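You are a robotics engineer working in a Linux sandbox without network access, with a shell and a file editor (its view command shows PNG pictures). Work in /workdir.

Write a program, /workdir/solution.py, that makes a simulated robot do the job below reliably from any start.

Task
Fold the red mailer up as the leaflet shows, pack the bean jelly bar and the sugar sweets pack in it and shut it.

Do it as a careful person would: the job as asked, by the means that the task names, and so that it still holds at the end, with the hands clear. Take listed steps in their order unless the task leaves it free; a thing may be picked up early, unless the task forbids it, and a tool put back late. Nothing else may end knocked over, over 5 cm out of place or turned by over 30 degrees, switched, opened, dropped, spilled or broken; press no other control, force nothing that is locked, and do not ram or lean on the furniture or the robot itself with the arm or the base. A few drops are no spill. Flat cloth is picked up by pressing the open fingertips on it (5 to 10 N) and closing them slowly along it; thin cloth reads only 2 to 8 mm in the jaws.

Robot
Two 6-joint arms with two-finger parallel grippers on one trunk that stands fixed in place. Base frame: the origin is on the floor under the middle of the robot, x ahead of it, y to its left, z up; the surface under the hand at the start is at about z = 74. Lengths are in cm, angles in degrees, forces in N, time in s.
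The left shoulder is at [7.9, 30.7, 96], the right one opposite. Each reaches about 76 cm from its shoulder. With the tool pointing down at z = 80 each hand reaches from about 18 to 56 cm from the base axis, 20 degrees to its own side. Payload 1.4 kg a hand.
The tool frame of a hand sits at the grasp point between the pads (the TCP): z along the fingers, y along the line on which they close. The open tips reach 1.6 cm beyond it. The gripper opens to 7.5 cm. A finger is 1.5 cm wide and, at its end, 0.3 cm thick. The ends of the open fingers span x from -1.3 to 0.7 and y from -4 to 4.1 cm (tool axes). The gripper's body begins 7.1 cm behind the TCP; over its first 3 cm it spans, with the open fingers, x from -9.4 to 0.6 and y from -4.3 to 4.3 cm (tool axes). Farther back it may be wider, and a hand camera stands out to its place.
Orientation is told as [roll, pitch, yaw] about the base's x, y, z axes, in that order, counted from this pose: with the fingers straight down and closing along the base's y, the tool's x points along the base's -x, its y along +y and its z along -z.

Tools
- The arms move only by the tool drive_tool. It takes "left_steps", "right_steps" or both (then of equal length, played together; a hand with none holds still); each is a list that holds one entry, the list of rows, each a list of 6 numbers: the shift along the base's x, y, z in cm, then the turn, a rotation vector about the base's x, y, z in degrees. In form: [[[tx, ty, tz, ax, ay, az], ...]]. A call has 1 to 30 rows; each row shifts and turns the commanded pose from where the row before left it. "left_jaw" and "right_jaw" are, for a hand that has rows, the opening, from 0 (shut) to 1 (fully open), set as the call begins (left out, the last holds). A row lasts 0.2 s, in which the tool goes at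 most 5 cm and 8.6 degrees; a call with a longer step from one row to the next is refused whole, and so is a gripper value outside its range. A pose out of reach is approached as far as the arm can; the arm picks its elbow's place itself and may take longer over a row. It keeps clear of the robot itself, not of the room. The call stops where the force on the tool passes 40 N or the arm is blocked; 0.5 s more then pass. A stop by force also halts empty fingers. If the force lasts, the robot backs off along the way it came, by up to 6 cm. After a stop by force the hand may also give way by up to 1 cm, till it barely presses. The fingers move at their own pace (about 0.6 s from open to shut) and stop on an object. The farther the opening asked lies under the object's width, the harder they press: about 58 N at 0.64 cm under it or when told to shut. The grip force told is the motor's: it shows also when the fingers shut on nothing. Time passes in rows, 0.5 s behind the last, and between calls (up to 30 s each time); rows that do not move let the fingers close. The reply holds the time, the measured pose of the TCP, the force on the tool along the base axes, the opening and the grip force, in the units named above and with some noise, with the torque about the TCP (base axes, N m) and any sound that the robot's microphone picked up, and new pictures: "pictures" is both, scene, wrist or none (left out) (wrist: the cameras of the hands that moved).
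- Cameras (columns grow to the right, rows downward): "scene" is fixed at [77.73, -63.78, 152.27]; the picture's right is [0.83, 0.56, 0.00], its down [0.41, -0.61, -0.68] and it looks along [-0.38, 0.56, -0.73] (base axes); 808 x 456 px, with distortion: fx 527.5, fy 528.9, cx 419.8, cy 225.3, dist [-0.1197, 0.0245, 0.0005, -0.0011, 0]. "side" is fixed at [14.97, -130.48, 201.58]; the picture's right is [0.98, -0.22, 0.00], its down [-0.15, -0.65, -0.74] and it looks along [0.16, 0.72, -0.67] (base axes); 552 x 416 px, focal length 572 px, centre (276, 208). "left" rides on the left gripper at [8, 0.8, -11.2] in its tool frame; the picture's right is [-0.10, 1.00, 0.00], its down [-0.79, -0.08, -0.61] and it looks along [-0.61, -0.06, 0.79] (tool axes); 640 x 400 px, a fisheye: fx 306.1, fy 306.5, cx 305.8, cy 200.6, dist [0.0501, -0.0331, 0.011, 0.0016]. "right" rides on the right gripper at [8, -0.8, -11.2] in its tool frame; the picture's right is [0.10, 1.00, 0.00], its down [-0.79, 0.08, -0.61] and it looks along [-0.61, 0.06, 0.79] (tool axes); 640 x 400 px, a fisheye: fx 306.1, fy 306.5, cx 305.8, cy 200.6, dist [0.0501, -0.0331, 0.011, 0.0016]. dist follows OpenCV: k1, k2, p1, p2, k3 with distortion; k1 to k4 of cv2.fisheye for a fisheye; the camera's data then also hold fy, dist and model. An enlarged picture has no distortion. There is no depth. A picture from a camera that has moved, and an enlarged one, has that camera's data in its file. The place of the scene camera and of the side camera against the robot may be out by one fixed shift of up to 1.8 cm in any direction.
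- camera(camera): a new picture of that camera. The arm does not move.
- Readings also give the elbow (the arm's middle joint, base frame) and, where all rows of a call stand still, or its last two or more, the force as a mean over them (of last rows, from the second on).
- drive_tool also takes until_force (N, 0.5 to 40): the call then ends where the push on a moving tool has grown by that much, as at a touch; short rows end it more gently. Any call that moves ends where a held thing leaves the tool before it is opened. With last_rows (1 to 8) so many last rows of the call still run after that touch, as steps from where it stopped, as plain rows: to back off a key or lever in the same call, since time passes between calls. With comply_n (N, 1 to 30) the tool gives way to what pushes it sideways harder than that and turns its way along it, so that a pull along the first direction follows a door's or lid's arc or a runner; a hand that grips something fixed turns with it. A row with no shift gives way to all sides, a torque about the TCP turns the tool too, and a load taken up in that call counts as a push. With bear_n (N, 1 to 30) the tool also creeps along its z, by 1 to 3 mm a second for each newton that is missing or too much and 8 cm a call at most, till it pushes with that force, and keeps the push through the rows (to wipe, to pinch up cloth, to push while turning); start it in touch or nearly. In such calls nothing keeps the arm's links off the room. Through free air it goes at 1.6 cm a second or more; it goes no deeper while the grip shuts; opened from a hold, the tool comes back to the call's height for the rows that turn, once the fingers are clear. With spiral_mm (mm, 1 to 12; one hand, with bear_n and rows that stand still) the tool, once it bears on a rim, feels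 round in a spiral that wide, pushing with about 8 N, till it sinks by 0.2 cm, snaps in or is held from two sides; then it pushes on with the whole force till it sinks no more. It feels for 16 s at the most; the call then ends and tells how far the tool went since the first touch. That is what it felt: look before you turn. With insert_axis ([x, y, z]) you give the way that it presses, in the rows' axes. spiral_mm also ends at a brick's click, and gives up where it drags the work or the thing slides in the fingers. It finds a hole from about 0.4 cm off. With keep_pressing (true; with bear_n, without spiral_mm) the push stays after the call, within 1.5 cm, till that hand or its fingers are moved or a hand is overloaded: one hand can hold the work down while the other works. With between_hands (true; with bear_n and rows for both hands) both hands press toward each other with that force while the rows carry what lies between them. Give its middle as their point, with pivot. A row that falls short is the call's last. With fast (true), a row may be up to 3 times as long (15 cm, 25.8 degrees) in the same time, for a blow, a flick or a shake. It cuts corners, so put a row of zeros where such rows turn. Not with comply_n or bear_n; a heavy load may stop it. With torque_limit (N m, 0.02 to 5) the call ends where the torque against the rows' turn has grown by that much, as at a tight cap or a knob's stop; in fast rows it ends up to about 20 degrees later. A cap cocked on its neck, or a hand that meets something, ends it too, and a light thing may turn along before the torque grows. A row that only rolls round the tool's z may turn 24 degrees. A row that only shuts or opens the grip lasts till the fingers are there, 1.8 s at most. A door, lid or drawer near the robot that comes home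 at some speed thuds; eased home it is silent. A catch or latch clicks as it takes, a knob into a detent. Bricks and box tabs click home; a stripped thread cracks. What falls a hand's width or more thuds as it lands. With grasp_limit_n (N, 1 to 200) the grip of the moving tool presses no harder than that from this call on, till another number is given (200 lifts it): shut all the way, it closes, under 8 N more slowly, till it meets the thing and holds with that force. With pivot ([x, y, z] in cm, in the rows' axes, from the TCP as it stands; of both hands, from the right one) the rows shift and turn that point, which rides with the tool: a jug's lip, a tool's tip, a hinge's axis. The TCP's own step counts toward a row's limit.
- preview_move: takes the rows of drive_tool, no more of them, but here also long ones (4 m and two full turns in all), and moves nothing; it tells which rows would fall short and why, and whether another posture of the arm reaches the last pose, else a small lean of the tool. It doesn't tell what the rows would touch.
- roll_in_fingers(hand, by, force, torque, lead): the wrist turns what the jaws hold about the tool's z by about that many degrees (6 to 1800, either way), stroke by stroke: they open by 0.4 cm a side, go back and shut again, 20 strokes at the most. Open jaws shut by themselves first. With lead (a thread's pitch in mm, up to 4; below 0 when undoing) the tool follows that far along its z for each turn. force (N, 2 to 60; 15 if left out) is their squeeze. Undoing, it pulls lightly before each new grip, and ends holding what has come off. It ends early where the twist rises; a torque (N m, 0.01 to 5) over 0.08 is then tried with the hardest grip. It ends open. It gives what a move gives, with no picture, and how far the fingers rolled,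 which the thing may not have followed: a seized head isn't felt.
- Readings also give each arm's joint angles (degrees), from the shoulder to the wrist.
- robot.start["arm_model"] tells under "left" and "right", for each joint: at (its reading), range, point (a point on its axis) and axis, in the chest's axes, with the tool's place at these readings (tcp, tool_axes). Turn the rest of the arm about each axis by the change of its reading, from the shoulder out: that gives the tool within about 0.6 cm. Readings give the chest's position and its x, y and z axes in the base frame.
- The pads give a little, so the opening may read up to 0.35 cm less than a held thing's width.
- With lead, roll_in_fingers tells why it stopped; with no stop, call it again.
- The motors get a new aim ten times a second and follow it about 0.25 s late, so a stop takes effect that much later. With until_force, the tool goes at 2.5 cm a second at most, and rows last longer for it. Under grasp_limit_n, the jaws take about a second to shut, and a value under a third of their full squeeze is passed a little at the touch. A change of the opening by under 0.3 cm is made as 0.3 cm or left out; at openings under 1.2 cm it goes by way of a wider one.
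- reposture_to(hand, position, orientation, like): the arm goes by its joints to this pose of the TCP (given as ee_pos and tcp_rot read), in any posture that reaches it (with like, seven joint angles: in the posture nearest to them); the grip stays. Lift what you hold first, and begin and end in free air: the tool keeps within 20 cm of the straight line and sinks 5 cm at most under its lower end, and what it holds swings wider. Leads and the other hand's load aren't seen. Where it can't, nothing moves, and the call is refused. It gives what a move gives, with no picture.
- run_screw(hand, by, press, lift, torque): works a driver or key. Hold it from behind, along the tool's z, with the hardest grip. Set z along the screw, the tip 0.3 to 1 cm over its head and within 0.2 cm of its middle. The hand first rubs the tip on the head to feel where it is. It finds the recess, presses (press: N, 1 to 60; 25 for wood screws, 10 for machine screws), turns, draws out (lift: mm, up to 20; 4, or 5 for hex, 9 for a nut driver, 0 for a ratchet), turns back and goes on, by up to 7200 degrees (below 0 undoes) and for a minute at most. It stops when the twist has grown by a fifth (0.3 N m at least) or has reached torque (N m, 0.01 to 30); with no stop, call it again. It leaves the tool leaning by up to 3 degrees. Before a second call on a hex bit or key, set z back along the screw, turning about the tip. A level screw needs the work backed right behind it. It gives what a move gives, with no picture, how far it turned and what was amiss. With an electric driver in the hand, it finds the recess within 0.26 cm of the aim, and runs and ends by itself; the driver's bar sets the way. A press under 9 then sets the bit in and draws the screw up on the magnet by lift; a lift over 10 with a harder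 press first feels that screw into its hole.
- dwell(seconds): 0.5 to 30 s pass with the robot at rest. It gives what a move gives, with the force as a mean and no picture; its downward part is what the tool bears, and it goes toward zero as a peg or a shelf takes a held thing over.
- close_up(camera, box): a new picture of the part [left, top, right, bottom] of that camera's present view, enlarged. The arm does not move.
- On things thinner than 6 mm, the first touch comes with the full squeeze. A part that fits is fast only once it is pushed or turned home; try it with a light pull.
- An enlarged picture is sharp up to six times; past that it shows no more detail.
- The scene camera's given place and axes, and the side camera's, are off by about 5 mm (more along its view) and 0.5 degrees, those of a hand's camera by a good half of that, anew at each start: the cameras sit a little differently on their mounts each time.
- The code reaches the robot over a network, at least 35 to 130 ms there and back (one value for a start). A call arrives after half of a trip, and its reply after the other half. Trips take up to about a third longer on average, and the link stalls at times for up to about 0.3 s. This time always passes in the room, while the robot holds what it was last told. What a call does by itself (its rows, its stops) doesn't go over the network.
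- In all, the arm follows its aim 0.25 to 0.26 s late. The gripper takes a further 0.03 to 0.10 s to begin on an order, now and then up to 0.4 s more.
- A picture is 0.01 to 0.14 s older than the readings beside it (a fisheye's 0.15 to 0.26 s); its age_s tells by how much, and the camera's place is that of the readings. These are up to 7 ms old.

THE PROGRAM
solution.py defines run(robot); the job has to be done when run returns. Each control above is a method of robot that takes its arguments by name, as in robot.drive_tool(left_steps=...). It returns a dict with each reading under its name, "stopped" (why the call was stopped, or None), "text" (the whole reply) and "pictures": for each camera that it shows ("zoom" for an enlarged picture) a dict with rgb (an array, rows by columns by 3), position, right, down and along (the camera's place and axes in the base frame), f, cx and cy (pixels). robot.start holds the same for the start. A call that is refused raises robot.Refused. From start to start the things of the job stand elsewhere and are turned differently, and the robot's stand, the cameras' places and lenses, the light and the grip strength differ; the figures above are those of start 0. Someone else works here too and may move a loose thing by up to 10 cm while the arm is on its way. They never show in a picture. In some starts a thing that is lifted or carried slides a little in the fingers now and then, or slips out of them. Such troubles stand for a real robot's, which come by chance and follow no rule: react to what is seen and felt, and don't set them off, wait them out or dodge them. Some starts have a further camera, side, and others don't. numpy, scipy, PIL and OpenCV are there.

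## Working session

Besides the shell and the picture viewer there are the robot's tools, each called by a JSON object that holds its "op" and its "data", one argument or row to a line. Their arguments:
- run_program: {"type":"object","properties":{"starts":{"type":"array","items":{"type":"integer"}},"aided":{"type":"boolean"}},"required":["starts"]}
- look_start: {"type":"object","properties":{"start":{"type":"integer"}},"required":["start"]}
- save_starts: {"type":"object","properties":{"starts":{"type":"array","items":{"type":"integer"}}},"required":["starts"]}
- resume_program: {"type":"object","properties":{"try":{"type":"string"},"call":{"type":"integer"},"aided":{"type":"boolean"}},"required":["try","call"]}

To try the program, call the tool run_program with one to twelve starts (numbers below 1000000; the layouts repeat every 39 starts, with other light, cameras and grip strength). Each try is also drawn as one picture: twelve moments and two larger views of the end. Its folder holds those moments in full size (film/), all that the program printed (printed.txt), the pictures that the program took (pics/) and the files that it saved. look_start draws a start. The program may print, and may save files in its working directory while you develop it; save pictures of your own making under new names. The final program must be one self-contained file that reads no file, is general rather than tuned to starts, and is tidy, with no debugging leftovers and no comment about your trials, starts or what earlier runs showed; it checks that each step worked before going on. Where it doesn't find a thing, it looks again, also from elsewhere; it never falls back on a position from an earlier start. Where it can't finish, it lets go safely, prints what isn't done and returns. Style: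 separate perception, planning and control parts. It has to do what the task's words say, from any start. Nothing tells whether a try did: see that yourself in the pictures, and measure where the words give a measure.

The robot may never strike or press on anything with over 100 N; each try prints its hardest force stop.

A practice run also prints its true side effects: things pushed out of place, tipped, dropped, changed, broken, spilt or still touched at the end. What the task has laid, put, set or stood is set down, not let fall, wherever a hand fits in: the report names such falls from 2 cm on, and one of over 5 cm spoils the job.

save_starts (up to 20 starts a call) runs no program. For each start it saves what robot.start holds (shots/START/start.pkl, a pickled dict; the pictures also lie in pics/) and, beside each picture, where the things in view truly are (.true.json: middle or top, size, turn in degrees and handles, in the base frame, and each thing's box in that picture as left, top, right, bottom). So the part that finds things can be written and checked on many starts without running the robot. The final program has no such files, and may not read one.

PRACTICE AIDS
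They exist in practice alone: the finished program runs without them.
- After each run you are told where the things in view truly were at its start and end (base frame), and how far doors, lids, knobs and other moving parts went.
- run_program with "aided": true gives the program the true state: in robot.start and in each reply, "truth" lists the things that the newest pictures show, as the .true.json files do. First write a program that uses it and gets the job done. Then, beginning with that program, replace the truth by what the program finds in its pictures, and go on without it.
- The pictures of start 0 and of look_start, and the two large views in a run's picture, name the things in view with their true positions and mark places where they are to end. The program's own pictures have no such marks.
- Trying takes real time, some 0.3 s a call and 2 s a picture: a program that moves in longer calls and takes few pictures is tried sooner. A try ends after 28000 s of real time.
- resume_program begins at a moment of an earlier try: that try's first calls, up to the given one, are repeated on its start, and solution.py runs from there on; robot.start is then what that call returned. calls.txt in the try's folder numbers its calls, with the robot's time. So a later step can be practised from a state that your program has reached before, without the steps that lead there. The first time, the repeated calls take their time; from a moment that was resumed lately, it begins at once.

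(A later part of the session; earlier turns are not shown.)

```bash
cd /workdir/dev; wc -l *.py; cat i_job.py
```

```text
   153 a_base.py
    81 b_kin.py
    99 c_model.py
    99 d_shape.py
   375 e_track.py
   504 f_plan.py
   202 g_hands.py
    67 h_eyes.py
   674 i_job.py
    31 lib.py
    12 mont.py
     3 sub.py
   175 z_hook.py
  2475 total


# ----------------------------------------------------------------------------
# The job: each step is tried until the pictures show that it has worked
# ----------------------------------------------------------------------------
RAISED = 38.0


class Crew:
    """What the steps share: coming to the work, holding it, leaving it and trying again."""

    def __init__(self, robot):
        self.estimate = Estimate()
        self.hands = Hands(robot, self.estimate)
        self.eyes = Eyes(robot, self.hands, self.estimate)
        self.holder, self.holding, self.way_out = None, None, None

    @property
    def pose(self):
        return self.estimate.pose

    def angle(self, name, side="right"):
        return self.estimate.angles[named(side, name)]

    def expect(self, side, doubt, **angles):
        self.estimate.expect(doubt, **{named(side, name): angle for name, angle in angles.items()})

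    def persist(self, what, act, done, tries=3):
        """Act, with the number of the try, until done."""
        for count in range(tries):
            if done():
                return
            try:
                act(count)
            except Mishap:
                self.back_off()
                self.estimate.loosen(np.r_[1.5, 1.5, 5.0, [12.0 * (name not in self.eyes.locked) for name in NAMES]])
                self.eyes.look(*SIDES)
        if not done():
            raise GiveUp(what)

    def travel(self, side, goal, gap=None):
        boxes = [(item.outline(pose).min(0), item.outline(pose).max(0) + item.size[2] * EZ)
                 for item, pose in self.eyes.places.items()]
        self.hands.travel(side, goal, gap, boxes)

    def is_parked(self, side):
        return np.linalg.norm(self.hands.miss(side, parked(side))) < 3.0

    def park(self, *sides):
        for side in sides:
            if not self.is_parked(side):
                self.travel(side, parked(side))

    def come_to(self, side, gap, plan):
        """Go to the first goal of a plan, look, and follow the plan as it then stands."""
        for _ in range(3):
            self.travel(side, plan()[0], gap)
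            self.eyes.look(side)
            if np.linalg.norm(self.hands.miss(side, plan()[0])) < 2.0:
                break
        self.hands.move({side: plan()}, 2.0, hold=1)
        self.hands.settle(side)

    def leave(self, side, gap=None, shift=None):
        """Let go, draw the hand back (or shift it in the mailer's frame) and park it."""
        here = Goal(self.hands.aim(side))
        self.hands.move({side: here})
        if gap:
            self.hands.open(side, gap)
        clear = here.raised(0.0 if gap else 0.7)
        away = clear.drawn_back(6.0) if shift is None else clear.shifted(Stage(self.pose, side).axes @ shift)
        ways = [away, clear.drawn_back(3.0).raised(3.0), clear.shifted((2.0, 0.0, 4.0))]
        self.hands.move({side: [clear, max(ways, key=lambda way: min(slack_of(self.estimate, side, [way]), 0.0))]}, 2.0)
        self.park(side)

    def release(self):
        if self.holder:
            side, self.holder, self.holding = self.holder, None, None
            self.leave(side, **self.way_out)

    def free_hands(self):
        self.park(*(side for side in SIDES if side != self.holder))
        self.release()

    def back_off(self):
        """Get both hands clear, from wherever they were stopped."""
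        for side in sorted(SIDES, key=lambda side: side == self.holder):
            for _ in range(3):
                if not self.is_parked(side):
                    with suppress(Mishap):
                        gap = self.hands.gap(side)
                        self.hands.ease(side)
                        self.leave(side, min(OPENING, gap + 2.0) if gap > 0.1 else None)
        self.holder = self.holding = None

    def begin_hold(self, side, how, **way_out):
        """Whether a hand has yet to take up a hold; if so, both hands are freed for it."""
        if self.holding == (side, how):
            return False
        self.free_hands()
        self.holder, self.holding, self.way_out = side, (side, how), way_out
        return True

    def press(self, side, place, force=22.0, **way_out):
        if self.begin_hold(side, place, **way_out):
            self.come_to(side, 0.0, lambda: place(self.pose, side).raised(0.7).from_behind(5.0))
            goal = place(self.pose, side)
            self.hands.move({side: [goal, goal.giving(-force * EZ)]}, 0.8, hold=1)

    def grip_card(self, side, plan):
        self.come_to(side, 5.5, lambda: plan().from_behind(5.0))
        self.hands.grip(side, 58)
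        if not 0.08 < self.hands.gap(side) < 0.6:
            raise Mishap("the card is not in the fingers")

    def fold(self, side, push, top, stand_off, stride, seconds=0):
        """Push a flap round to an angle and let it spring back."""
        def goal(angle, load=0.0):
            return push.goal(self.pose, side, self.estimate.angles, angle, load)

        self.come_to(side, 0.0, lambda: goal(self.angle(push.hinge, side) - 15.0).from_behind(stand_off))
        rest = self.angle(push.hinge, side)
        route = [goal(a, 0.02 + 0.8 * strain(a, rest)) for a in np.linspace(rest, top, 2 + int((top - rest) / stride))]
        self.hands.push(side, route + route[-1:], 3.0)
        self.hands.dwell(seconds)
        end = max(set_after(top), rest + 8.0)
        self.hands.move({side: [goal(a, 0.6 * strain(a, end)) for a in np.linspace(top, end - 20.0, 7)[1:]]}, 1.5, hold=1)
        self.hands.move({side: Goal(self.hands.aim(side)).drawn_back(6.0)}, 2.0, hold=1)
        self.expect(side, 8.0, **{push.hinge: end})
        self.eyes.look(side, **{named(side, push.hinge): rest})


class Job(Crew):
    # -- getting ready
    def survey(self):
        try:
            self.eyes.search((16.0, 28.0), 180.0)
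        except Mishap:
            self.park(*SIDES)
            self.eyes.search((20.0, 36.0), 180.0)
        self.tune_arms(slice(0, 6))

    def tune_arms(self, views):
        self.park(*SIDES)
        for side in SIDES:
            for goal in tuning_views(side)[views]:
                self.hands.move({side: goal}, 4.0, by_joints=True, hold=2)
                self.eyes.tune(side)
            self.park(side)

    def locate(self, item):
        """Find an item near where it was, else anywhere, else from other places, else half hidden in the tray."""
        known = self.eyes.places.get(item)
        if known is not None and self.eyes.find(item, (nearer_hand(known), *self.eyes.fixed), known[:2, 3], 12.0) is not None:
            return
        if self.eyes.find(item, (*self.eyes.fixed, *SIDES)) is not None:
            return
        for views in zip(*(lookouts(side) for side in SIDES)):
            for side, goal in zip(SIDES, views):
                self.travel(side, goal, OPENING)
                found = self.eyes.find(item, (side, *self.eyes.fixed))
                self.park(side)
                if found is not None:
                    return
        self.travel("left", lookouts("left")[-1], OPENING)
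        found = self.eyes.find(item, ("left", *self.eyes.fixed), self.pose[:2, 3], 4.0, like_enough=0.52)
        self.park("left")
        if found is None:
            raise GiveUp("find the " + item.name)

    def handy(self, item):
        pose = self.eyes.places[item]
        return best_grip(self.estimate, nearer_hand(pose), pose, 0.5) is not None

    def take(self, item, most):
        """Grip an item, leaning by no more than so much, and lift it a little; returns the hand and its lean."""
        side, places = nearer_hand(self.eyes.places[item]), self.eyes.places
        for _ in range(6):
            seen = places[item]
            grip = best_grip(self.estimate, side, seen, most)
            if grip is None:
                route = rake_route(self.estimate, side, item, seen)
                self.travel(side, route[0], OPENING)
            else:
                self.travel(side, item_grip(grip[0], side, grip[1]).drawn_back(5.0), OPENING)
            self.locate(item)
            shift, turn = pose_error(places[item], seen)
            if shift > 1.5 or turn > 10.0:
                continue
            if grip is None:
                self.hands.move({side: rake_route(self.estimate, side, item, places[item])}, 1.5, hold=1)
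                self.locate(item)
                continue
            goal = item_grip(places[item] @ inverse(seen) @ grip[0], side, grip[1])
            self.hands.move({side: goal.from_behind(3.5)}, 1.5, hold=1)
            if self.hands.miss(side, goal)[2] < -0.6:
                raise Mishap("a finger stands on the " + item.name)
            self.hands.settle(side)
            self.hands.grip(side, 5, rows=6)
            self.hands.move({side: goal.raised(1.5)})
            self.check_held(side, item)
            return side, grip[1]
        raise Mishap("the " + item.name + " is not reached")

    def check_held(self, side, item):
        if abs(self.hands.gap(side) - item.size[1]) > 0.5:
            raise Mishap("the " + item.name + " is not in the fingers")

    def set_down(self, side, item, goal, gap):
        self.hands.settle(side)
        self.check_held(side, item)
        self.hands.move({side: goal.giving(-EZ)}, 0.5, hold=1)
        self.hands.open(side, gap)

    def set_aside(self, item):
        try:
            side, lean = self.take(item, 0.8)
            spot = spot_aside(item, side, self.pose)
            goal = item_grip(spot, side, lean)
            self.hands.carry(side, goal.raised(1.5))
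            self.set_down(side, item, goal, OPENING)
            self.eyes.places[item] = spot
            self.hands.move({side: goal.drawn_back(6.0)}, 2.0, hold=1)
        except Mishap:
            self.back_off()
        self.locate(item)
        self.park(*SIDES)

    def clear_table(self):
        for item in (BAR, PACK):
            self.locate(item)
        for item in (BAR, PACK):
            self.persist("set the " + item.name + " aside", lambda _: self.set_aside(item),
                         lambda: self.handy(item) and not in_the_way(item, self.eyes.places[item], self.pose), 4)

    def drag(self, _):
        """One stroke with the fingertips of both hands on the flat blank."""
        def plan():
            stroke = drag_stroke(self.pose)
            return stroke, {side: drag_route(self.estimate, side, *stroke) for side in SIDES}

        for _ in range(3):
            routes = plan()[1]
            self.hands.move({side: routes[side][0].raised(8.0) for side in SIDES}, 4.0, dict.fromkeys(SIDES, 0.0),
                            by_joints=True, hold=1)
            self.eyes.look(*SIDES)
            (centres, turns), routes = plan()
            if all(np.linalg.norm(self.hands.miss(side, routes[side][0].raised(8.0))) < 3.0 for side in SIDES):
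                break
        self.hands.move({side: [routes[side][0].raised(z) for z in (6.0, 0.7)] for side in SIDES}, 2.0, hold=1)
        self.hands.settle(*SIDES)
        self.hands.move(routes, 1.2, hold=2)
        ends = {side: Goal(self.hands.pose(side)) for side in SIDES}
        self.hands.move({side: [end.giving(-5.0 * EZ), end, end.raised(8.0)] for side, end in ends.items()}, 2.0, hold=1)
        turn = turns[-1] - turns[0]
        turned = turn_about(centres[0], EZ * (turn - np.clip(0.5 * turn, -5.0, 5.0)))
        self.estimate.expect_at(frame(None, centres[-1] - centres[0]) @ turned @ self.pose, 1.5, 6.0)
        self.eyes.look(*SIDES)

    def line_up(self):
        if not lined_up(self.pose):
            self.free_hands()
            self.persist("turn the blank", self.drag, lambda: lined_up(self.pose), 16)
            self.tune_arms(slice(1, 5))

    # -- front and back walls
    def front_edge_height(self):
        return apply(self.estimate.frames()["front"], (0.0, -LID_Y, 0.0))[2] - TABLE

    def raise_floor(self, count):
        """With the back wall held down, take the floor up by the front edge and bend it far over."""
        side, hands = "right", self.hands
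        if self.front_edge_height() < 2.5:
            self.line_up()
        self.press("left", hold_on_back_wall, shift=(5.0, 5.0, 2.6))
        self.eyes.locked.discard("floor")
        if self.front_edge_height() < 1.1 + 0.3 * count:
            squeeze = min(6.8 + 0.7 * count, 8.5)
            self.come_to(side, OPENING,
                         lambda: [floor_flap(self.pose, side).catch(squeeze, 8.0)[0].raised(z) for z in (9.0, 0.7)])
            flap = floor_flap(self.pose, side)
            hands.move({side: flap.catch(squeeze, 8.0)}, 0.5, hold=1)
            hands.move({side: flap.lift(squeeze, 8.0, 33.0)}, 0.8, hold=1)
            hands.move({side: [flap.goal(24.0, 8.0, inward=4.0), flap.goal(16.0, 8.0, short=2.5)]}, hold=1)
            self.expect(side, 3.0, floor=4.0)
            self.expect(side, 7.0, front=6.0)
        self.come_to(side, OPENING, lambda: floor_flap(self.pose, side, self.angle("front")).wedge()[:2])
        if self.front_edge_height() < 1.1:
            return
        flap = floor_flap(self.pose, side, self.angle("front") + 8.0)
        hands.move({side: flap.wedge()[2:]}, 0.8, hold=1)
        self.expect(side, 25.0, floor=60.0)
        hands.move({side: [flap.leaned_on(a, min(1.0, a / 20.0)) for a in np.linspace(10.0, 120.0, 12)]}, 1.2, hold=2)
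        self.expect(side, 25.0, floor=120.0)
        self.release()
        hands.move({side: [flap.leaned_on(a) for a in (128.0, 136.0, 144.0, 150.0)]}, 1.2, hold=4)
        hands.dwell(90)
        hands.move({side: [flap.leaned_on(a, strain(a, 92.0)) for a in np.arange(140.0, 75.0, -10.0)]}, 1.5, hold=1)
        self.expect(side, 10.0, floor=82.0)
        self.leave(side, shift=(0.0, -2.0, 5.0))
        self.eyes.look(*SIDES, floor=20.0)

    def raise_front(self, _):
        """Bring the floor down again by the front wall, which raises the back one, and bend the front wall far in."""
        side, hands = "right", self.hands
        self.grip_card(side, lambda: front_grip(self.pose, side, *within_reach(self.angle("floor"), self.angle("front"))))
        route, start = [], self.pose
        if self.angle("floor") > 20.0:
            route, start = lowering_route(self.pose, side, self.angle("floor"), self.angle("front")), LOWERING_POSE
        hands.move({side: route + sliding_route(start, BENDING_POSE, side, 90.0, 1.0)}, 1.3, hold=1)
        self.estimate.expect_at(BENDING_POSE, 1.5, 4.0)
        self.expect(side, 0.1, floor=0.0)
        self.expect(side, 8.0, front=85.0, back=61.0, lid=8.0)
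        self.eyes.locked.add("floor")
        hands.move({side: [front_grip(BENDING_POSE, side, -1.0, a, 1.0) for a in (105.0, 120.0, 132.0, 143.0)]},
                   1.2, hold=3)
        hands.dwell(120)
        hands.move({side: [front_grip(BENDING_POSE, side, 0.0, a, strain(a, 85.0)) for a in (125.0, 110.0, 95.0)]}, 1.5)
< truncated lines 335-404 >
                hands.move({side: route}, step, hold=1)
            self.expect(side, 7.0, rimR=13.0)
            hands.move({side: under_side(self.pose, side, 26.0, 2.0)}, 1.5, {side: OPENING})
        self.come_to(side, OPENING, lambda: [under_side(self.pose, side, x, z) for x, z in ((26.0, 2.0), (25.3, 0.7))])
        if self.edge_height(side) < 0.95:
            return
        pose = self.pose
        hands.move({side: [under_side(pose, side, 23.5, 0.7), under_side(pose, side, 19.2, 0.7, (-2.0, 0.0, 0.0))]},
                   0.8, hold=1)
        rim = self.angle("rimR", side)
        up = [raise_side(pose, side, a, rim, 1.0) for a in (10.0, 25.0, 40.0, 55.0, 70.0, 82.0, 92.0, 92.0)]
        hands.move({side: up[:4]}, 0.8)
        hands.push(side, up[4:], 3.0)
        hands.dwell(20)
        down = [raise_side(pose, side, a, rim, load) for a, load in ((75.0, 0.6), (55.0, 0.2), (35.0, 0.0))]
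        hands.move({side: down + [down[-1].drawn_back(9.0)]}, 1.5, hold=1)
        self.expect(side, 7.0, outerR=46.0, rimR=rim + 2.0)
        self.eyes.look(side, **{named(side, "outerR"): 0.0})

    def clamp_ears(self, side):
        """Pinch the ends of two ears together and press them on the floor: that keeps both walls upright."""
        if not self.begin_hold(side, hold_at_ears, gap=3.5, shift=(0.0, -4.7, 7.6)):
            return
        self.come_to(side, 3.5, lambda: hold_at_ears(self.pose, side, 0.7).raised(1.2).from_behind(8.0))
        goal = hold_at_ears(self.pose, side, 0.2)
        self.hands.move({side: goal.raised(1.2)}, 0.5, hold=1)
        self.hands.settle(side)
        self.hands.grip(side, 40)
        if not 0.08 < self.hands.gap(side) < 0.8:
            raise Mishap("the ears are not in the fingers")
        self.hands.move({side: goal.raised(0.5).giving(-9.0 * EZ)}, 0.5, hold=2)
        self.expect(side, 3.0, front=89.0, back=87.0, front_earR=89.0, back_earR=89.0)

    def hold_side_wall(self, side):
        if self.begin_hold(side, straddle, gap=3.0, shift=(0.0, -3.5, 7.0)):
            self.come_to(side, 3.0, lambda: [*straddle(self.pose, side, 8.0).from_behind(3.0),
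                                             straddle(self.pose, side, 2.5)])
            self.hands.grip(side, 58)
            self.hands.move({side: straddle(self.pose, side, 2.5, down=20.0)}, 0.6, hold=1)

    def side_folds(self, side):
        return [self.angle(name, side) for name in ("outerR", "rimR", "innerR")]

    def side_stands(self, side):
        outer, rim, inner = self.side_folds(side)
        return outer > 82.0 and rim + inner > 155.0

    def roll_side(self, side):
        """Stand the side up, roll its inner wall over the ears and press it down till its tabs click."""
        hands, other = self.hands, OTHER[side]
        if self.side_stands(other):
            self.hold_side_wall(other)
        else:
            for wall, least in (("front", 81.0), ("back", 79.0)):
                if self.angle(wall) < least:
                    self.hold_floor(other)
                    self.straighten(side, wall)
            self.clamp_ears(other)

        def routes():
            if self.angle("outerR", side) < RAISED - 3.0:
                raise Mishap("the side has sunk")
            return rolling_routes(self.pose, side, *self.side_folds(side))

        self.come_to(side, OPENING, lambda: routes()[0][0].from_behind(4.0))
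        pose, (up, over), clicks = self.pose, routes(), hands.clicks
        self.expect(side, 20.0, outerR=52.0, rimR=55.0, innerR=35.0)
        hands.move({side: up[1:]}, 0.8, hold=1)
        hands.bear(other, 22.0)
        for goal, gap in over:
            hands.move({side: goal}, 0.8 if gap == OPENING else 0.55, {side: gap}, hold=1)
        for z, down in ((4.4, 5.0), (3.2, 4.0), (1.5, 2.0), (0.55, 0.0)):
            goal = straddle(pose, side, z, 3.4, down)
            hands.move({side: goal}, 0.6, {side: 3.4}, hold=1)
            if hands.miss(side, goal)[2] < -1.5:
                raise Mishap("the inner wall does not go over")
        hands.move({side: straddle(pose, side, 0.55, 2.0)}, 0.3, {side: 0.0}, hold=2, grasp_limit_n=35)
        hands.move({side: straddle(pose, side, 0.55)}, 0.5, hold=1)
        if not 0.55 < hands.gap(side) < 1.5:
            raise Mishap("the wall is not doubled")
        self.seat_tabs(side, clicks)

    def seat_tabs(self, side, clicks):
        hands, pose = self.hands, self.pose
        for squeeze in (16, 20, 24):
            if hands.clicks == clicks:
                hands.open(side, 1.8)
                hands.move({side: straddle(pose, side, 3.5)}, hold=1)
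                hands.grip(side, squeeze)
                hands.move({side: straddle(pose, side, 2.5, down=27.0)}, 0.5, hold=2)
                hands.ease(side)
        hands.open(side, 2.2)
        hands.move({side: [straddle(pose, side, 3.0), straddle(pose, side, 7.8)]}, 1.5)
        if hands.clicks > clicks:
            hands.move({side: straddle(pose, side, 7.4, 1.5)}, jaws={side: 0.0}, hold=4)
            hands.settle(side)
            hands.move({side: straddle(pose, side, 6.55, 1.5, 14.0)}, 0.5, hold=2)
            hands.move({side: straddle(pose, side, 6.55, 1.5)})
        hands.move({side: straddle(pose, side, 8.0).from_behind(6.0)[::-1]}, 1.5, hold=1)
        self.expect(side, 2.5, outerR=89.6, rimR=91.0, innerR=88.0, front_earR=89.6, back_earR=89.6, front=88.0, back=88.0)
        sprung = {"outerR": 52.0, "rimR": 60.0, "innerR": 45.0}
        self.eyes.look(side, **{named(side, name): angle for name, angle in sprung.items()})

    def fold_side(self, side):
        self.persist(f"raise the {side} side", lambda count: self.lift_side(side, count),
                     lambda: self.angle("outerR", side) > RAISED, 4)
        self.roll_side(side)

    def fold_sides(self):
        for side in ("right", "left"):
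            self.persist(f"lock the {side} side", lambda _: self.fold_side(side), lambda: self.side_stands(side), 4)
            self.expect(side, 0.3, outerR=89.6, rimR=91.0, innerR=88.0, front_earR=89.6, back_earR=89.6)
            self.eyes.locked |= {named(side, name + "R") for name in ("outer", "rim", "inner", "front_ear", "back_ear")}
        self.expect("right", 0.5, front=89.3, back=89.3)
        self.eyes.locked |= {"front", "back"}
        self.free_hands()

    # -- packing
    def packed(self, item):
        corners = apply(inverse(self.pose), item.outline(self.eyes.places[item]))
        return bool(np.all(np.abs(corners[:, :2]) < (HALF_WIDTH, HALF_DEPTH + 0.8)))

    def lay_in(self, item):
        self.recentre()
        self.locate(item)
        if self.packed(item):
            return
        if not self.handy(item):
            self.set_aside(item)
        side, lean = self.take(item, 0.5)
        self.hands.carry(side, packing_route(self.pose, side, item, lean)[0])
        self.eyes.look(side)
        self.check_held(side, item)
        route, bed = packing_route(self.pose, side, item, lean), bed_in_tray(self.pose, item)
        self.hands.move({side: route[:3]}, 2.5)
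        self.hands.move({side: route[3]}, 1.2, hold=1)
        self.set_down(side, item, item_grip(bed, side, lean), item.size[1] + 0.7)
        self.hands.move({side: route[2]}, 1.2, hold=1)
        self.eyes.places[item] = flat_pose(*bed[:2, 3], TABLE, heading(bed[:3, 0]))
        self.eyes.find(item, (side, *self.eyes.fixed), bed[:2, 3], 3.0)
        self.park(side)

    def pack(self):
        for item in (BAR, PACK):
            self.persist("lay the " + item.name + " in", lambda _: self.lay_in(item), lambda: self.packed(item), 4)

    # -- wings and tuck flap
    def hold_tuck(self, side, down):
        if self.begin_hold(side, tuck_grip, gap=3.5):
            self.grip_card(side, lambda: tuck_grip(self.pose, side, self.estimate.angles))
            goal = tuck_grip(self.pose, side, self.estimate.angles).giving(-down * EZ, point=GRASP)
            self.hands.move({side: goal}, 0.6, hold=1)

    def fold_wing(self, side, count):
        self.recentre()
        self.hold_tuck(OTHER[side], 16.0 if side == "right" else 12.0)
        self.fold(side, WING_PUSH, 165.0, 3.5, 13.0, 30 * count)

    def bend_tuck(self, _):
        """Turn the mailer by its tuck flap to where both hands reach it well, and bend the flap."""
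        side, hands = "right", self.hands
        self.park("left")
        self.hold_tuck(side, 12.0)
        angles, lid = self.estimate.angles, self.angle("lid")

        def goal(share, tuck):
            load = strain(tuck, 0.0)
            return tuck_grip(blend(self.pose, SHUTTING_POSE, share), side, angles, load,
                             tuck=max(tuck, angles["tuck"]), lid=lid + (14.0 - lid) * load)

        hands.move({side: [goal(s, 12.0 * s) for s in (0.0, 0.25, 0.5, 0.75, 1.0)]}, 1.2, hold=1)
        self.estimate.expect_at(SHUTTING_POSE, 1.2, 3.0)
        hands.move({side: [goal(1.0, a) for a in np.linspace(20.0, 66.0, 6)]}, 1.2, hold=3)
        hands.move({side: [tuck_grip(SHUTTING_POSE, side, angles, strain(a, 35.0), lid=11.0, tuck=a)
                           for a in (55.0, 45.0, 35.0)]}, 1.2, hold=1)
        self.expect(side, 7.0, lid=10.0, tuck=30.0)
        self.release()
        self.eyes.look(*SIDES)

    def bend_lid_flaps(self):
        for side in ("right", "left"):
            self.persist(f"bend the {side} wing", lambda count: self.fold_wing(side, count),
                         lambda: self.angle("wingR", side) > 80.0)
        self.persist("bend the tuck flap", self.bend_tuck, lambda: self.angle("tuck") > 19.0)

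    # -- shutting
    def lower_lid(self, _):
        """Draw the lid down once, so that its wings enter and it stays half shut."""
        side, hands = "right", self.hands

        def goal(lid, more, load):
            return on_tuck_face(self.pose, side, self.estimate.angles, lid, self.angle("tuck") + more, load)

        self.free_hands()
        self.come_to(side, 0.0, lambda: goal(self.angle("lid"), -14.0, 0.0).from_behind(4.0))
        start = self.angle("lid")
        for lid, more, load in ((start + 3.0, 8.0, 0.3), (25.0, 18.0, 0.9), (45.0, 18.0, 1.0), (62.0, 15.0, 1.0),
                                (80.0, 12.0, 1.0)):
            hands.move({side: goal(max(lid, start), more, load)}, hold=2)
        back = [goal(65.0, 8.0, 0.6), goal(50.0, 2.0, 0.1), goal(40.0, -14.0, 0.0)]
        hands.move({side: back + [back[-1].drawn_back(5.0)]}, 1.2)
        self.expect(side, 9.0, lid=42.0)
        self.expect(side, 5.0, tuck=self.angle("tuck"), wingL=92.0, wingR=92.0)
        self.park(side)
        self.eyes.look(*SIDES)

    def back_up(self, side):
        if self.begin_hold(side, hold_behind, shift=(5.0, 4.0, 6.0)):
            def plan():
                goal, behind = hold_behind(self.pose, side).raised(0.7), self.pose[:3, 1]
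                return [goal.shifted(1.5 * behind).drawn_back(7.0), goal.shifted(0.6 * behind)]

            self.come_to(side, 0.0, plan)
            goal = hold_behind(self.pose, side)
            self.hands.move({side: [goal.raised(0.4), goal.giving(-3.0 * EZ), goal.giving(-16.0 * EZ)]}, 0.7, hold=1)

    def crease_tuck(self, _):
        """Bend the tuck flap past square, with the other hand as a stop behind the mailer."""
        side = "right"

        def goal(lower, tuck, load):
            return on_tuck_edge(self.pose, side, self.estimate.angles, self.angle("lid") - lower, tuck, load)

        def near():
            start, out = goal(0.0, self.angle("tuck"), 0.0), -self.pose[:3, 1]
            return [start.shifted(2.0 * out + 3.0 * EZ), start.shifted(1.5 * out)]

        self.back_up("left")
        self.come_to(side, 0.0, near)
        rest = self.angle("tuck")
        self.hands.move({side: goal(0.0, rest, 0.0)}, 0.8)
        self.hands.steer(side, [goal(lower, a, strain(a, rest)) for lower, a in (
            (2.0, 50.0), (4.0, 65.0), (5.0, 80.0), (5.0, 95.0), (4.0, 106.0), (4.0, 106.0))], 4.0)
        route = [goal(4.0, a, strain(a, 58.0)) for a in (90.0, 75.0, 58.0)]
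        self.hands.move({side: route + [route[-1].shifted(EZ - 3.0 * self.pose[:3, 1])]}, 1.2, hold=1)
        self.expect(side, 7.0, lid=self.angle("lid"), tuck=58.0)
        self.eyes.look(side)

    def tuck_in(self, _):
        """Hold the tuck flap in while the lid comes down, so that it enters behind the front wall; press home."""
        side, hands = "right", self.hands

        def pinch(lid, tuck):
            return pinch_tuck(self.pose, side, self.estimate.angles, lid, tuck, strain(tuck, self.angle("tuck")))

        if self.angle("lid") < 66.0:
            self.back_up("left")
            self.come_to(side, PINCH, lambda: pinch(self.angle("lid"), self.angle("tuck") - 14.0).from_behind(3.0))
            lid, tuck = self.angle("lid"), self.angle("tuck")
            hands.steer(side, [pinch(max(a, lid), max(b, tuck)) for a, b in (
                (lid + 3.0, tuck + 3.0), (50.0, 75.0), (55.0, 92.0), (58.0, 107.0), (58.0, 107.0), (64.0, 107.0),
                (70.0, 104.0))], 4.0)
            upper = apply(inverse(self.estimate.frames(lid=70.0)["lid"]) @ hands.pose(side), TIP - EY * PINCH / 2)
            y = float(np.clip(upper[1], TUCK_Y - 4.2, TUCK_Y - 2.5))
        else:
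            y = TUCK_Y - 3.0
            self.come_to(side, PINCH, lambda: on_lid(self.pose, side, self.estimate.angles, self.angle("lid") - 5.0,
                                                     y, 0.0).from_behind(3.0))
        hands.steer(side, [on_lid(self.pose, side, self.estimate.angles, lid, y, down) for lid, down in (
            (74.0, 7.0), (79.0, 7.0), (84.0, 8.0), (90.0, 8.0), (91.0, 11.0))], 4.0)
        self.hands.move({side: hands.ease(side).drawn_back(8.0)})
        self.expect(side, 5.0, lid=90.0, tuck=89.0, wingL=90.0, wingR=90.0)
        self.free_hands()
        self.eyes.look(*SIDES, lid=52.0, tuck=62.0)

    def shut(self):
        self.persist("bring the lid down", self.lower_lid, lambda: self.angle("lid") > 32.0)
        self.persist("crease the tuck flap", self.crease_tuck, lambda: self.angle("tuck") > 47.0)
        self.persist("tuck the lid in", self.tuck_in, lambda: self.angle("lid") > 86.0, 4)


def run(robot):
    job = Job(robot)
    steps = [("find the mailer", job.survey), ("make room for it", job.clear_table),
             ("fold the front and back walls up", job.fold_walls), ("fold the ears in", job.fold_ears),
             ("fold the side walls", job.fold_sides), ("pack the sweets", job.pack),
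             ("bend the wings and the tuck flap", job.bend_lid_flaps), ("shut the lid", job.shut)]
    for number, (_, step) in enumerate(steps):
        try:
            step()
        except (GiveUp, Mishap, robot.Refused) as trouble:
            print(f"Stopped ({trouble}). Not done: " + ", ".join(what for what, _ in steps[number:]) + ".")
            job.back_off()
            return
    print("The mailer is folded, packed and shut.")
```

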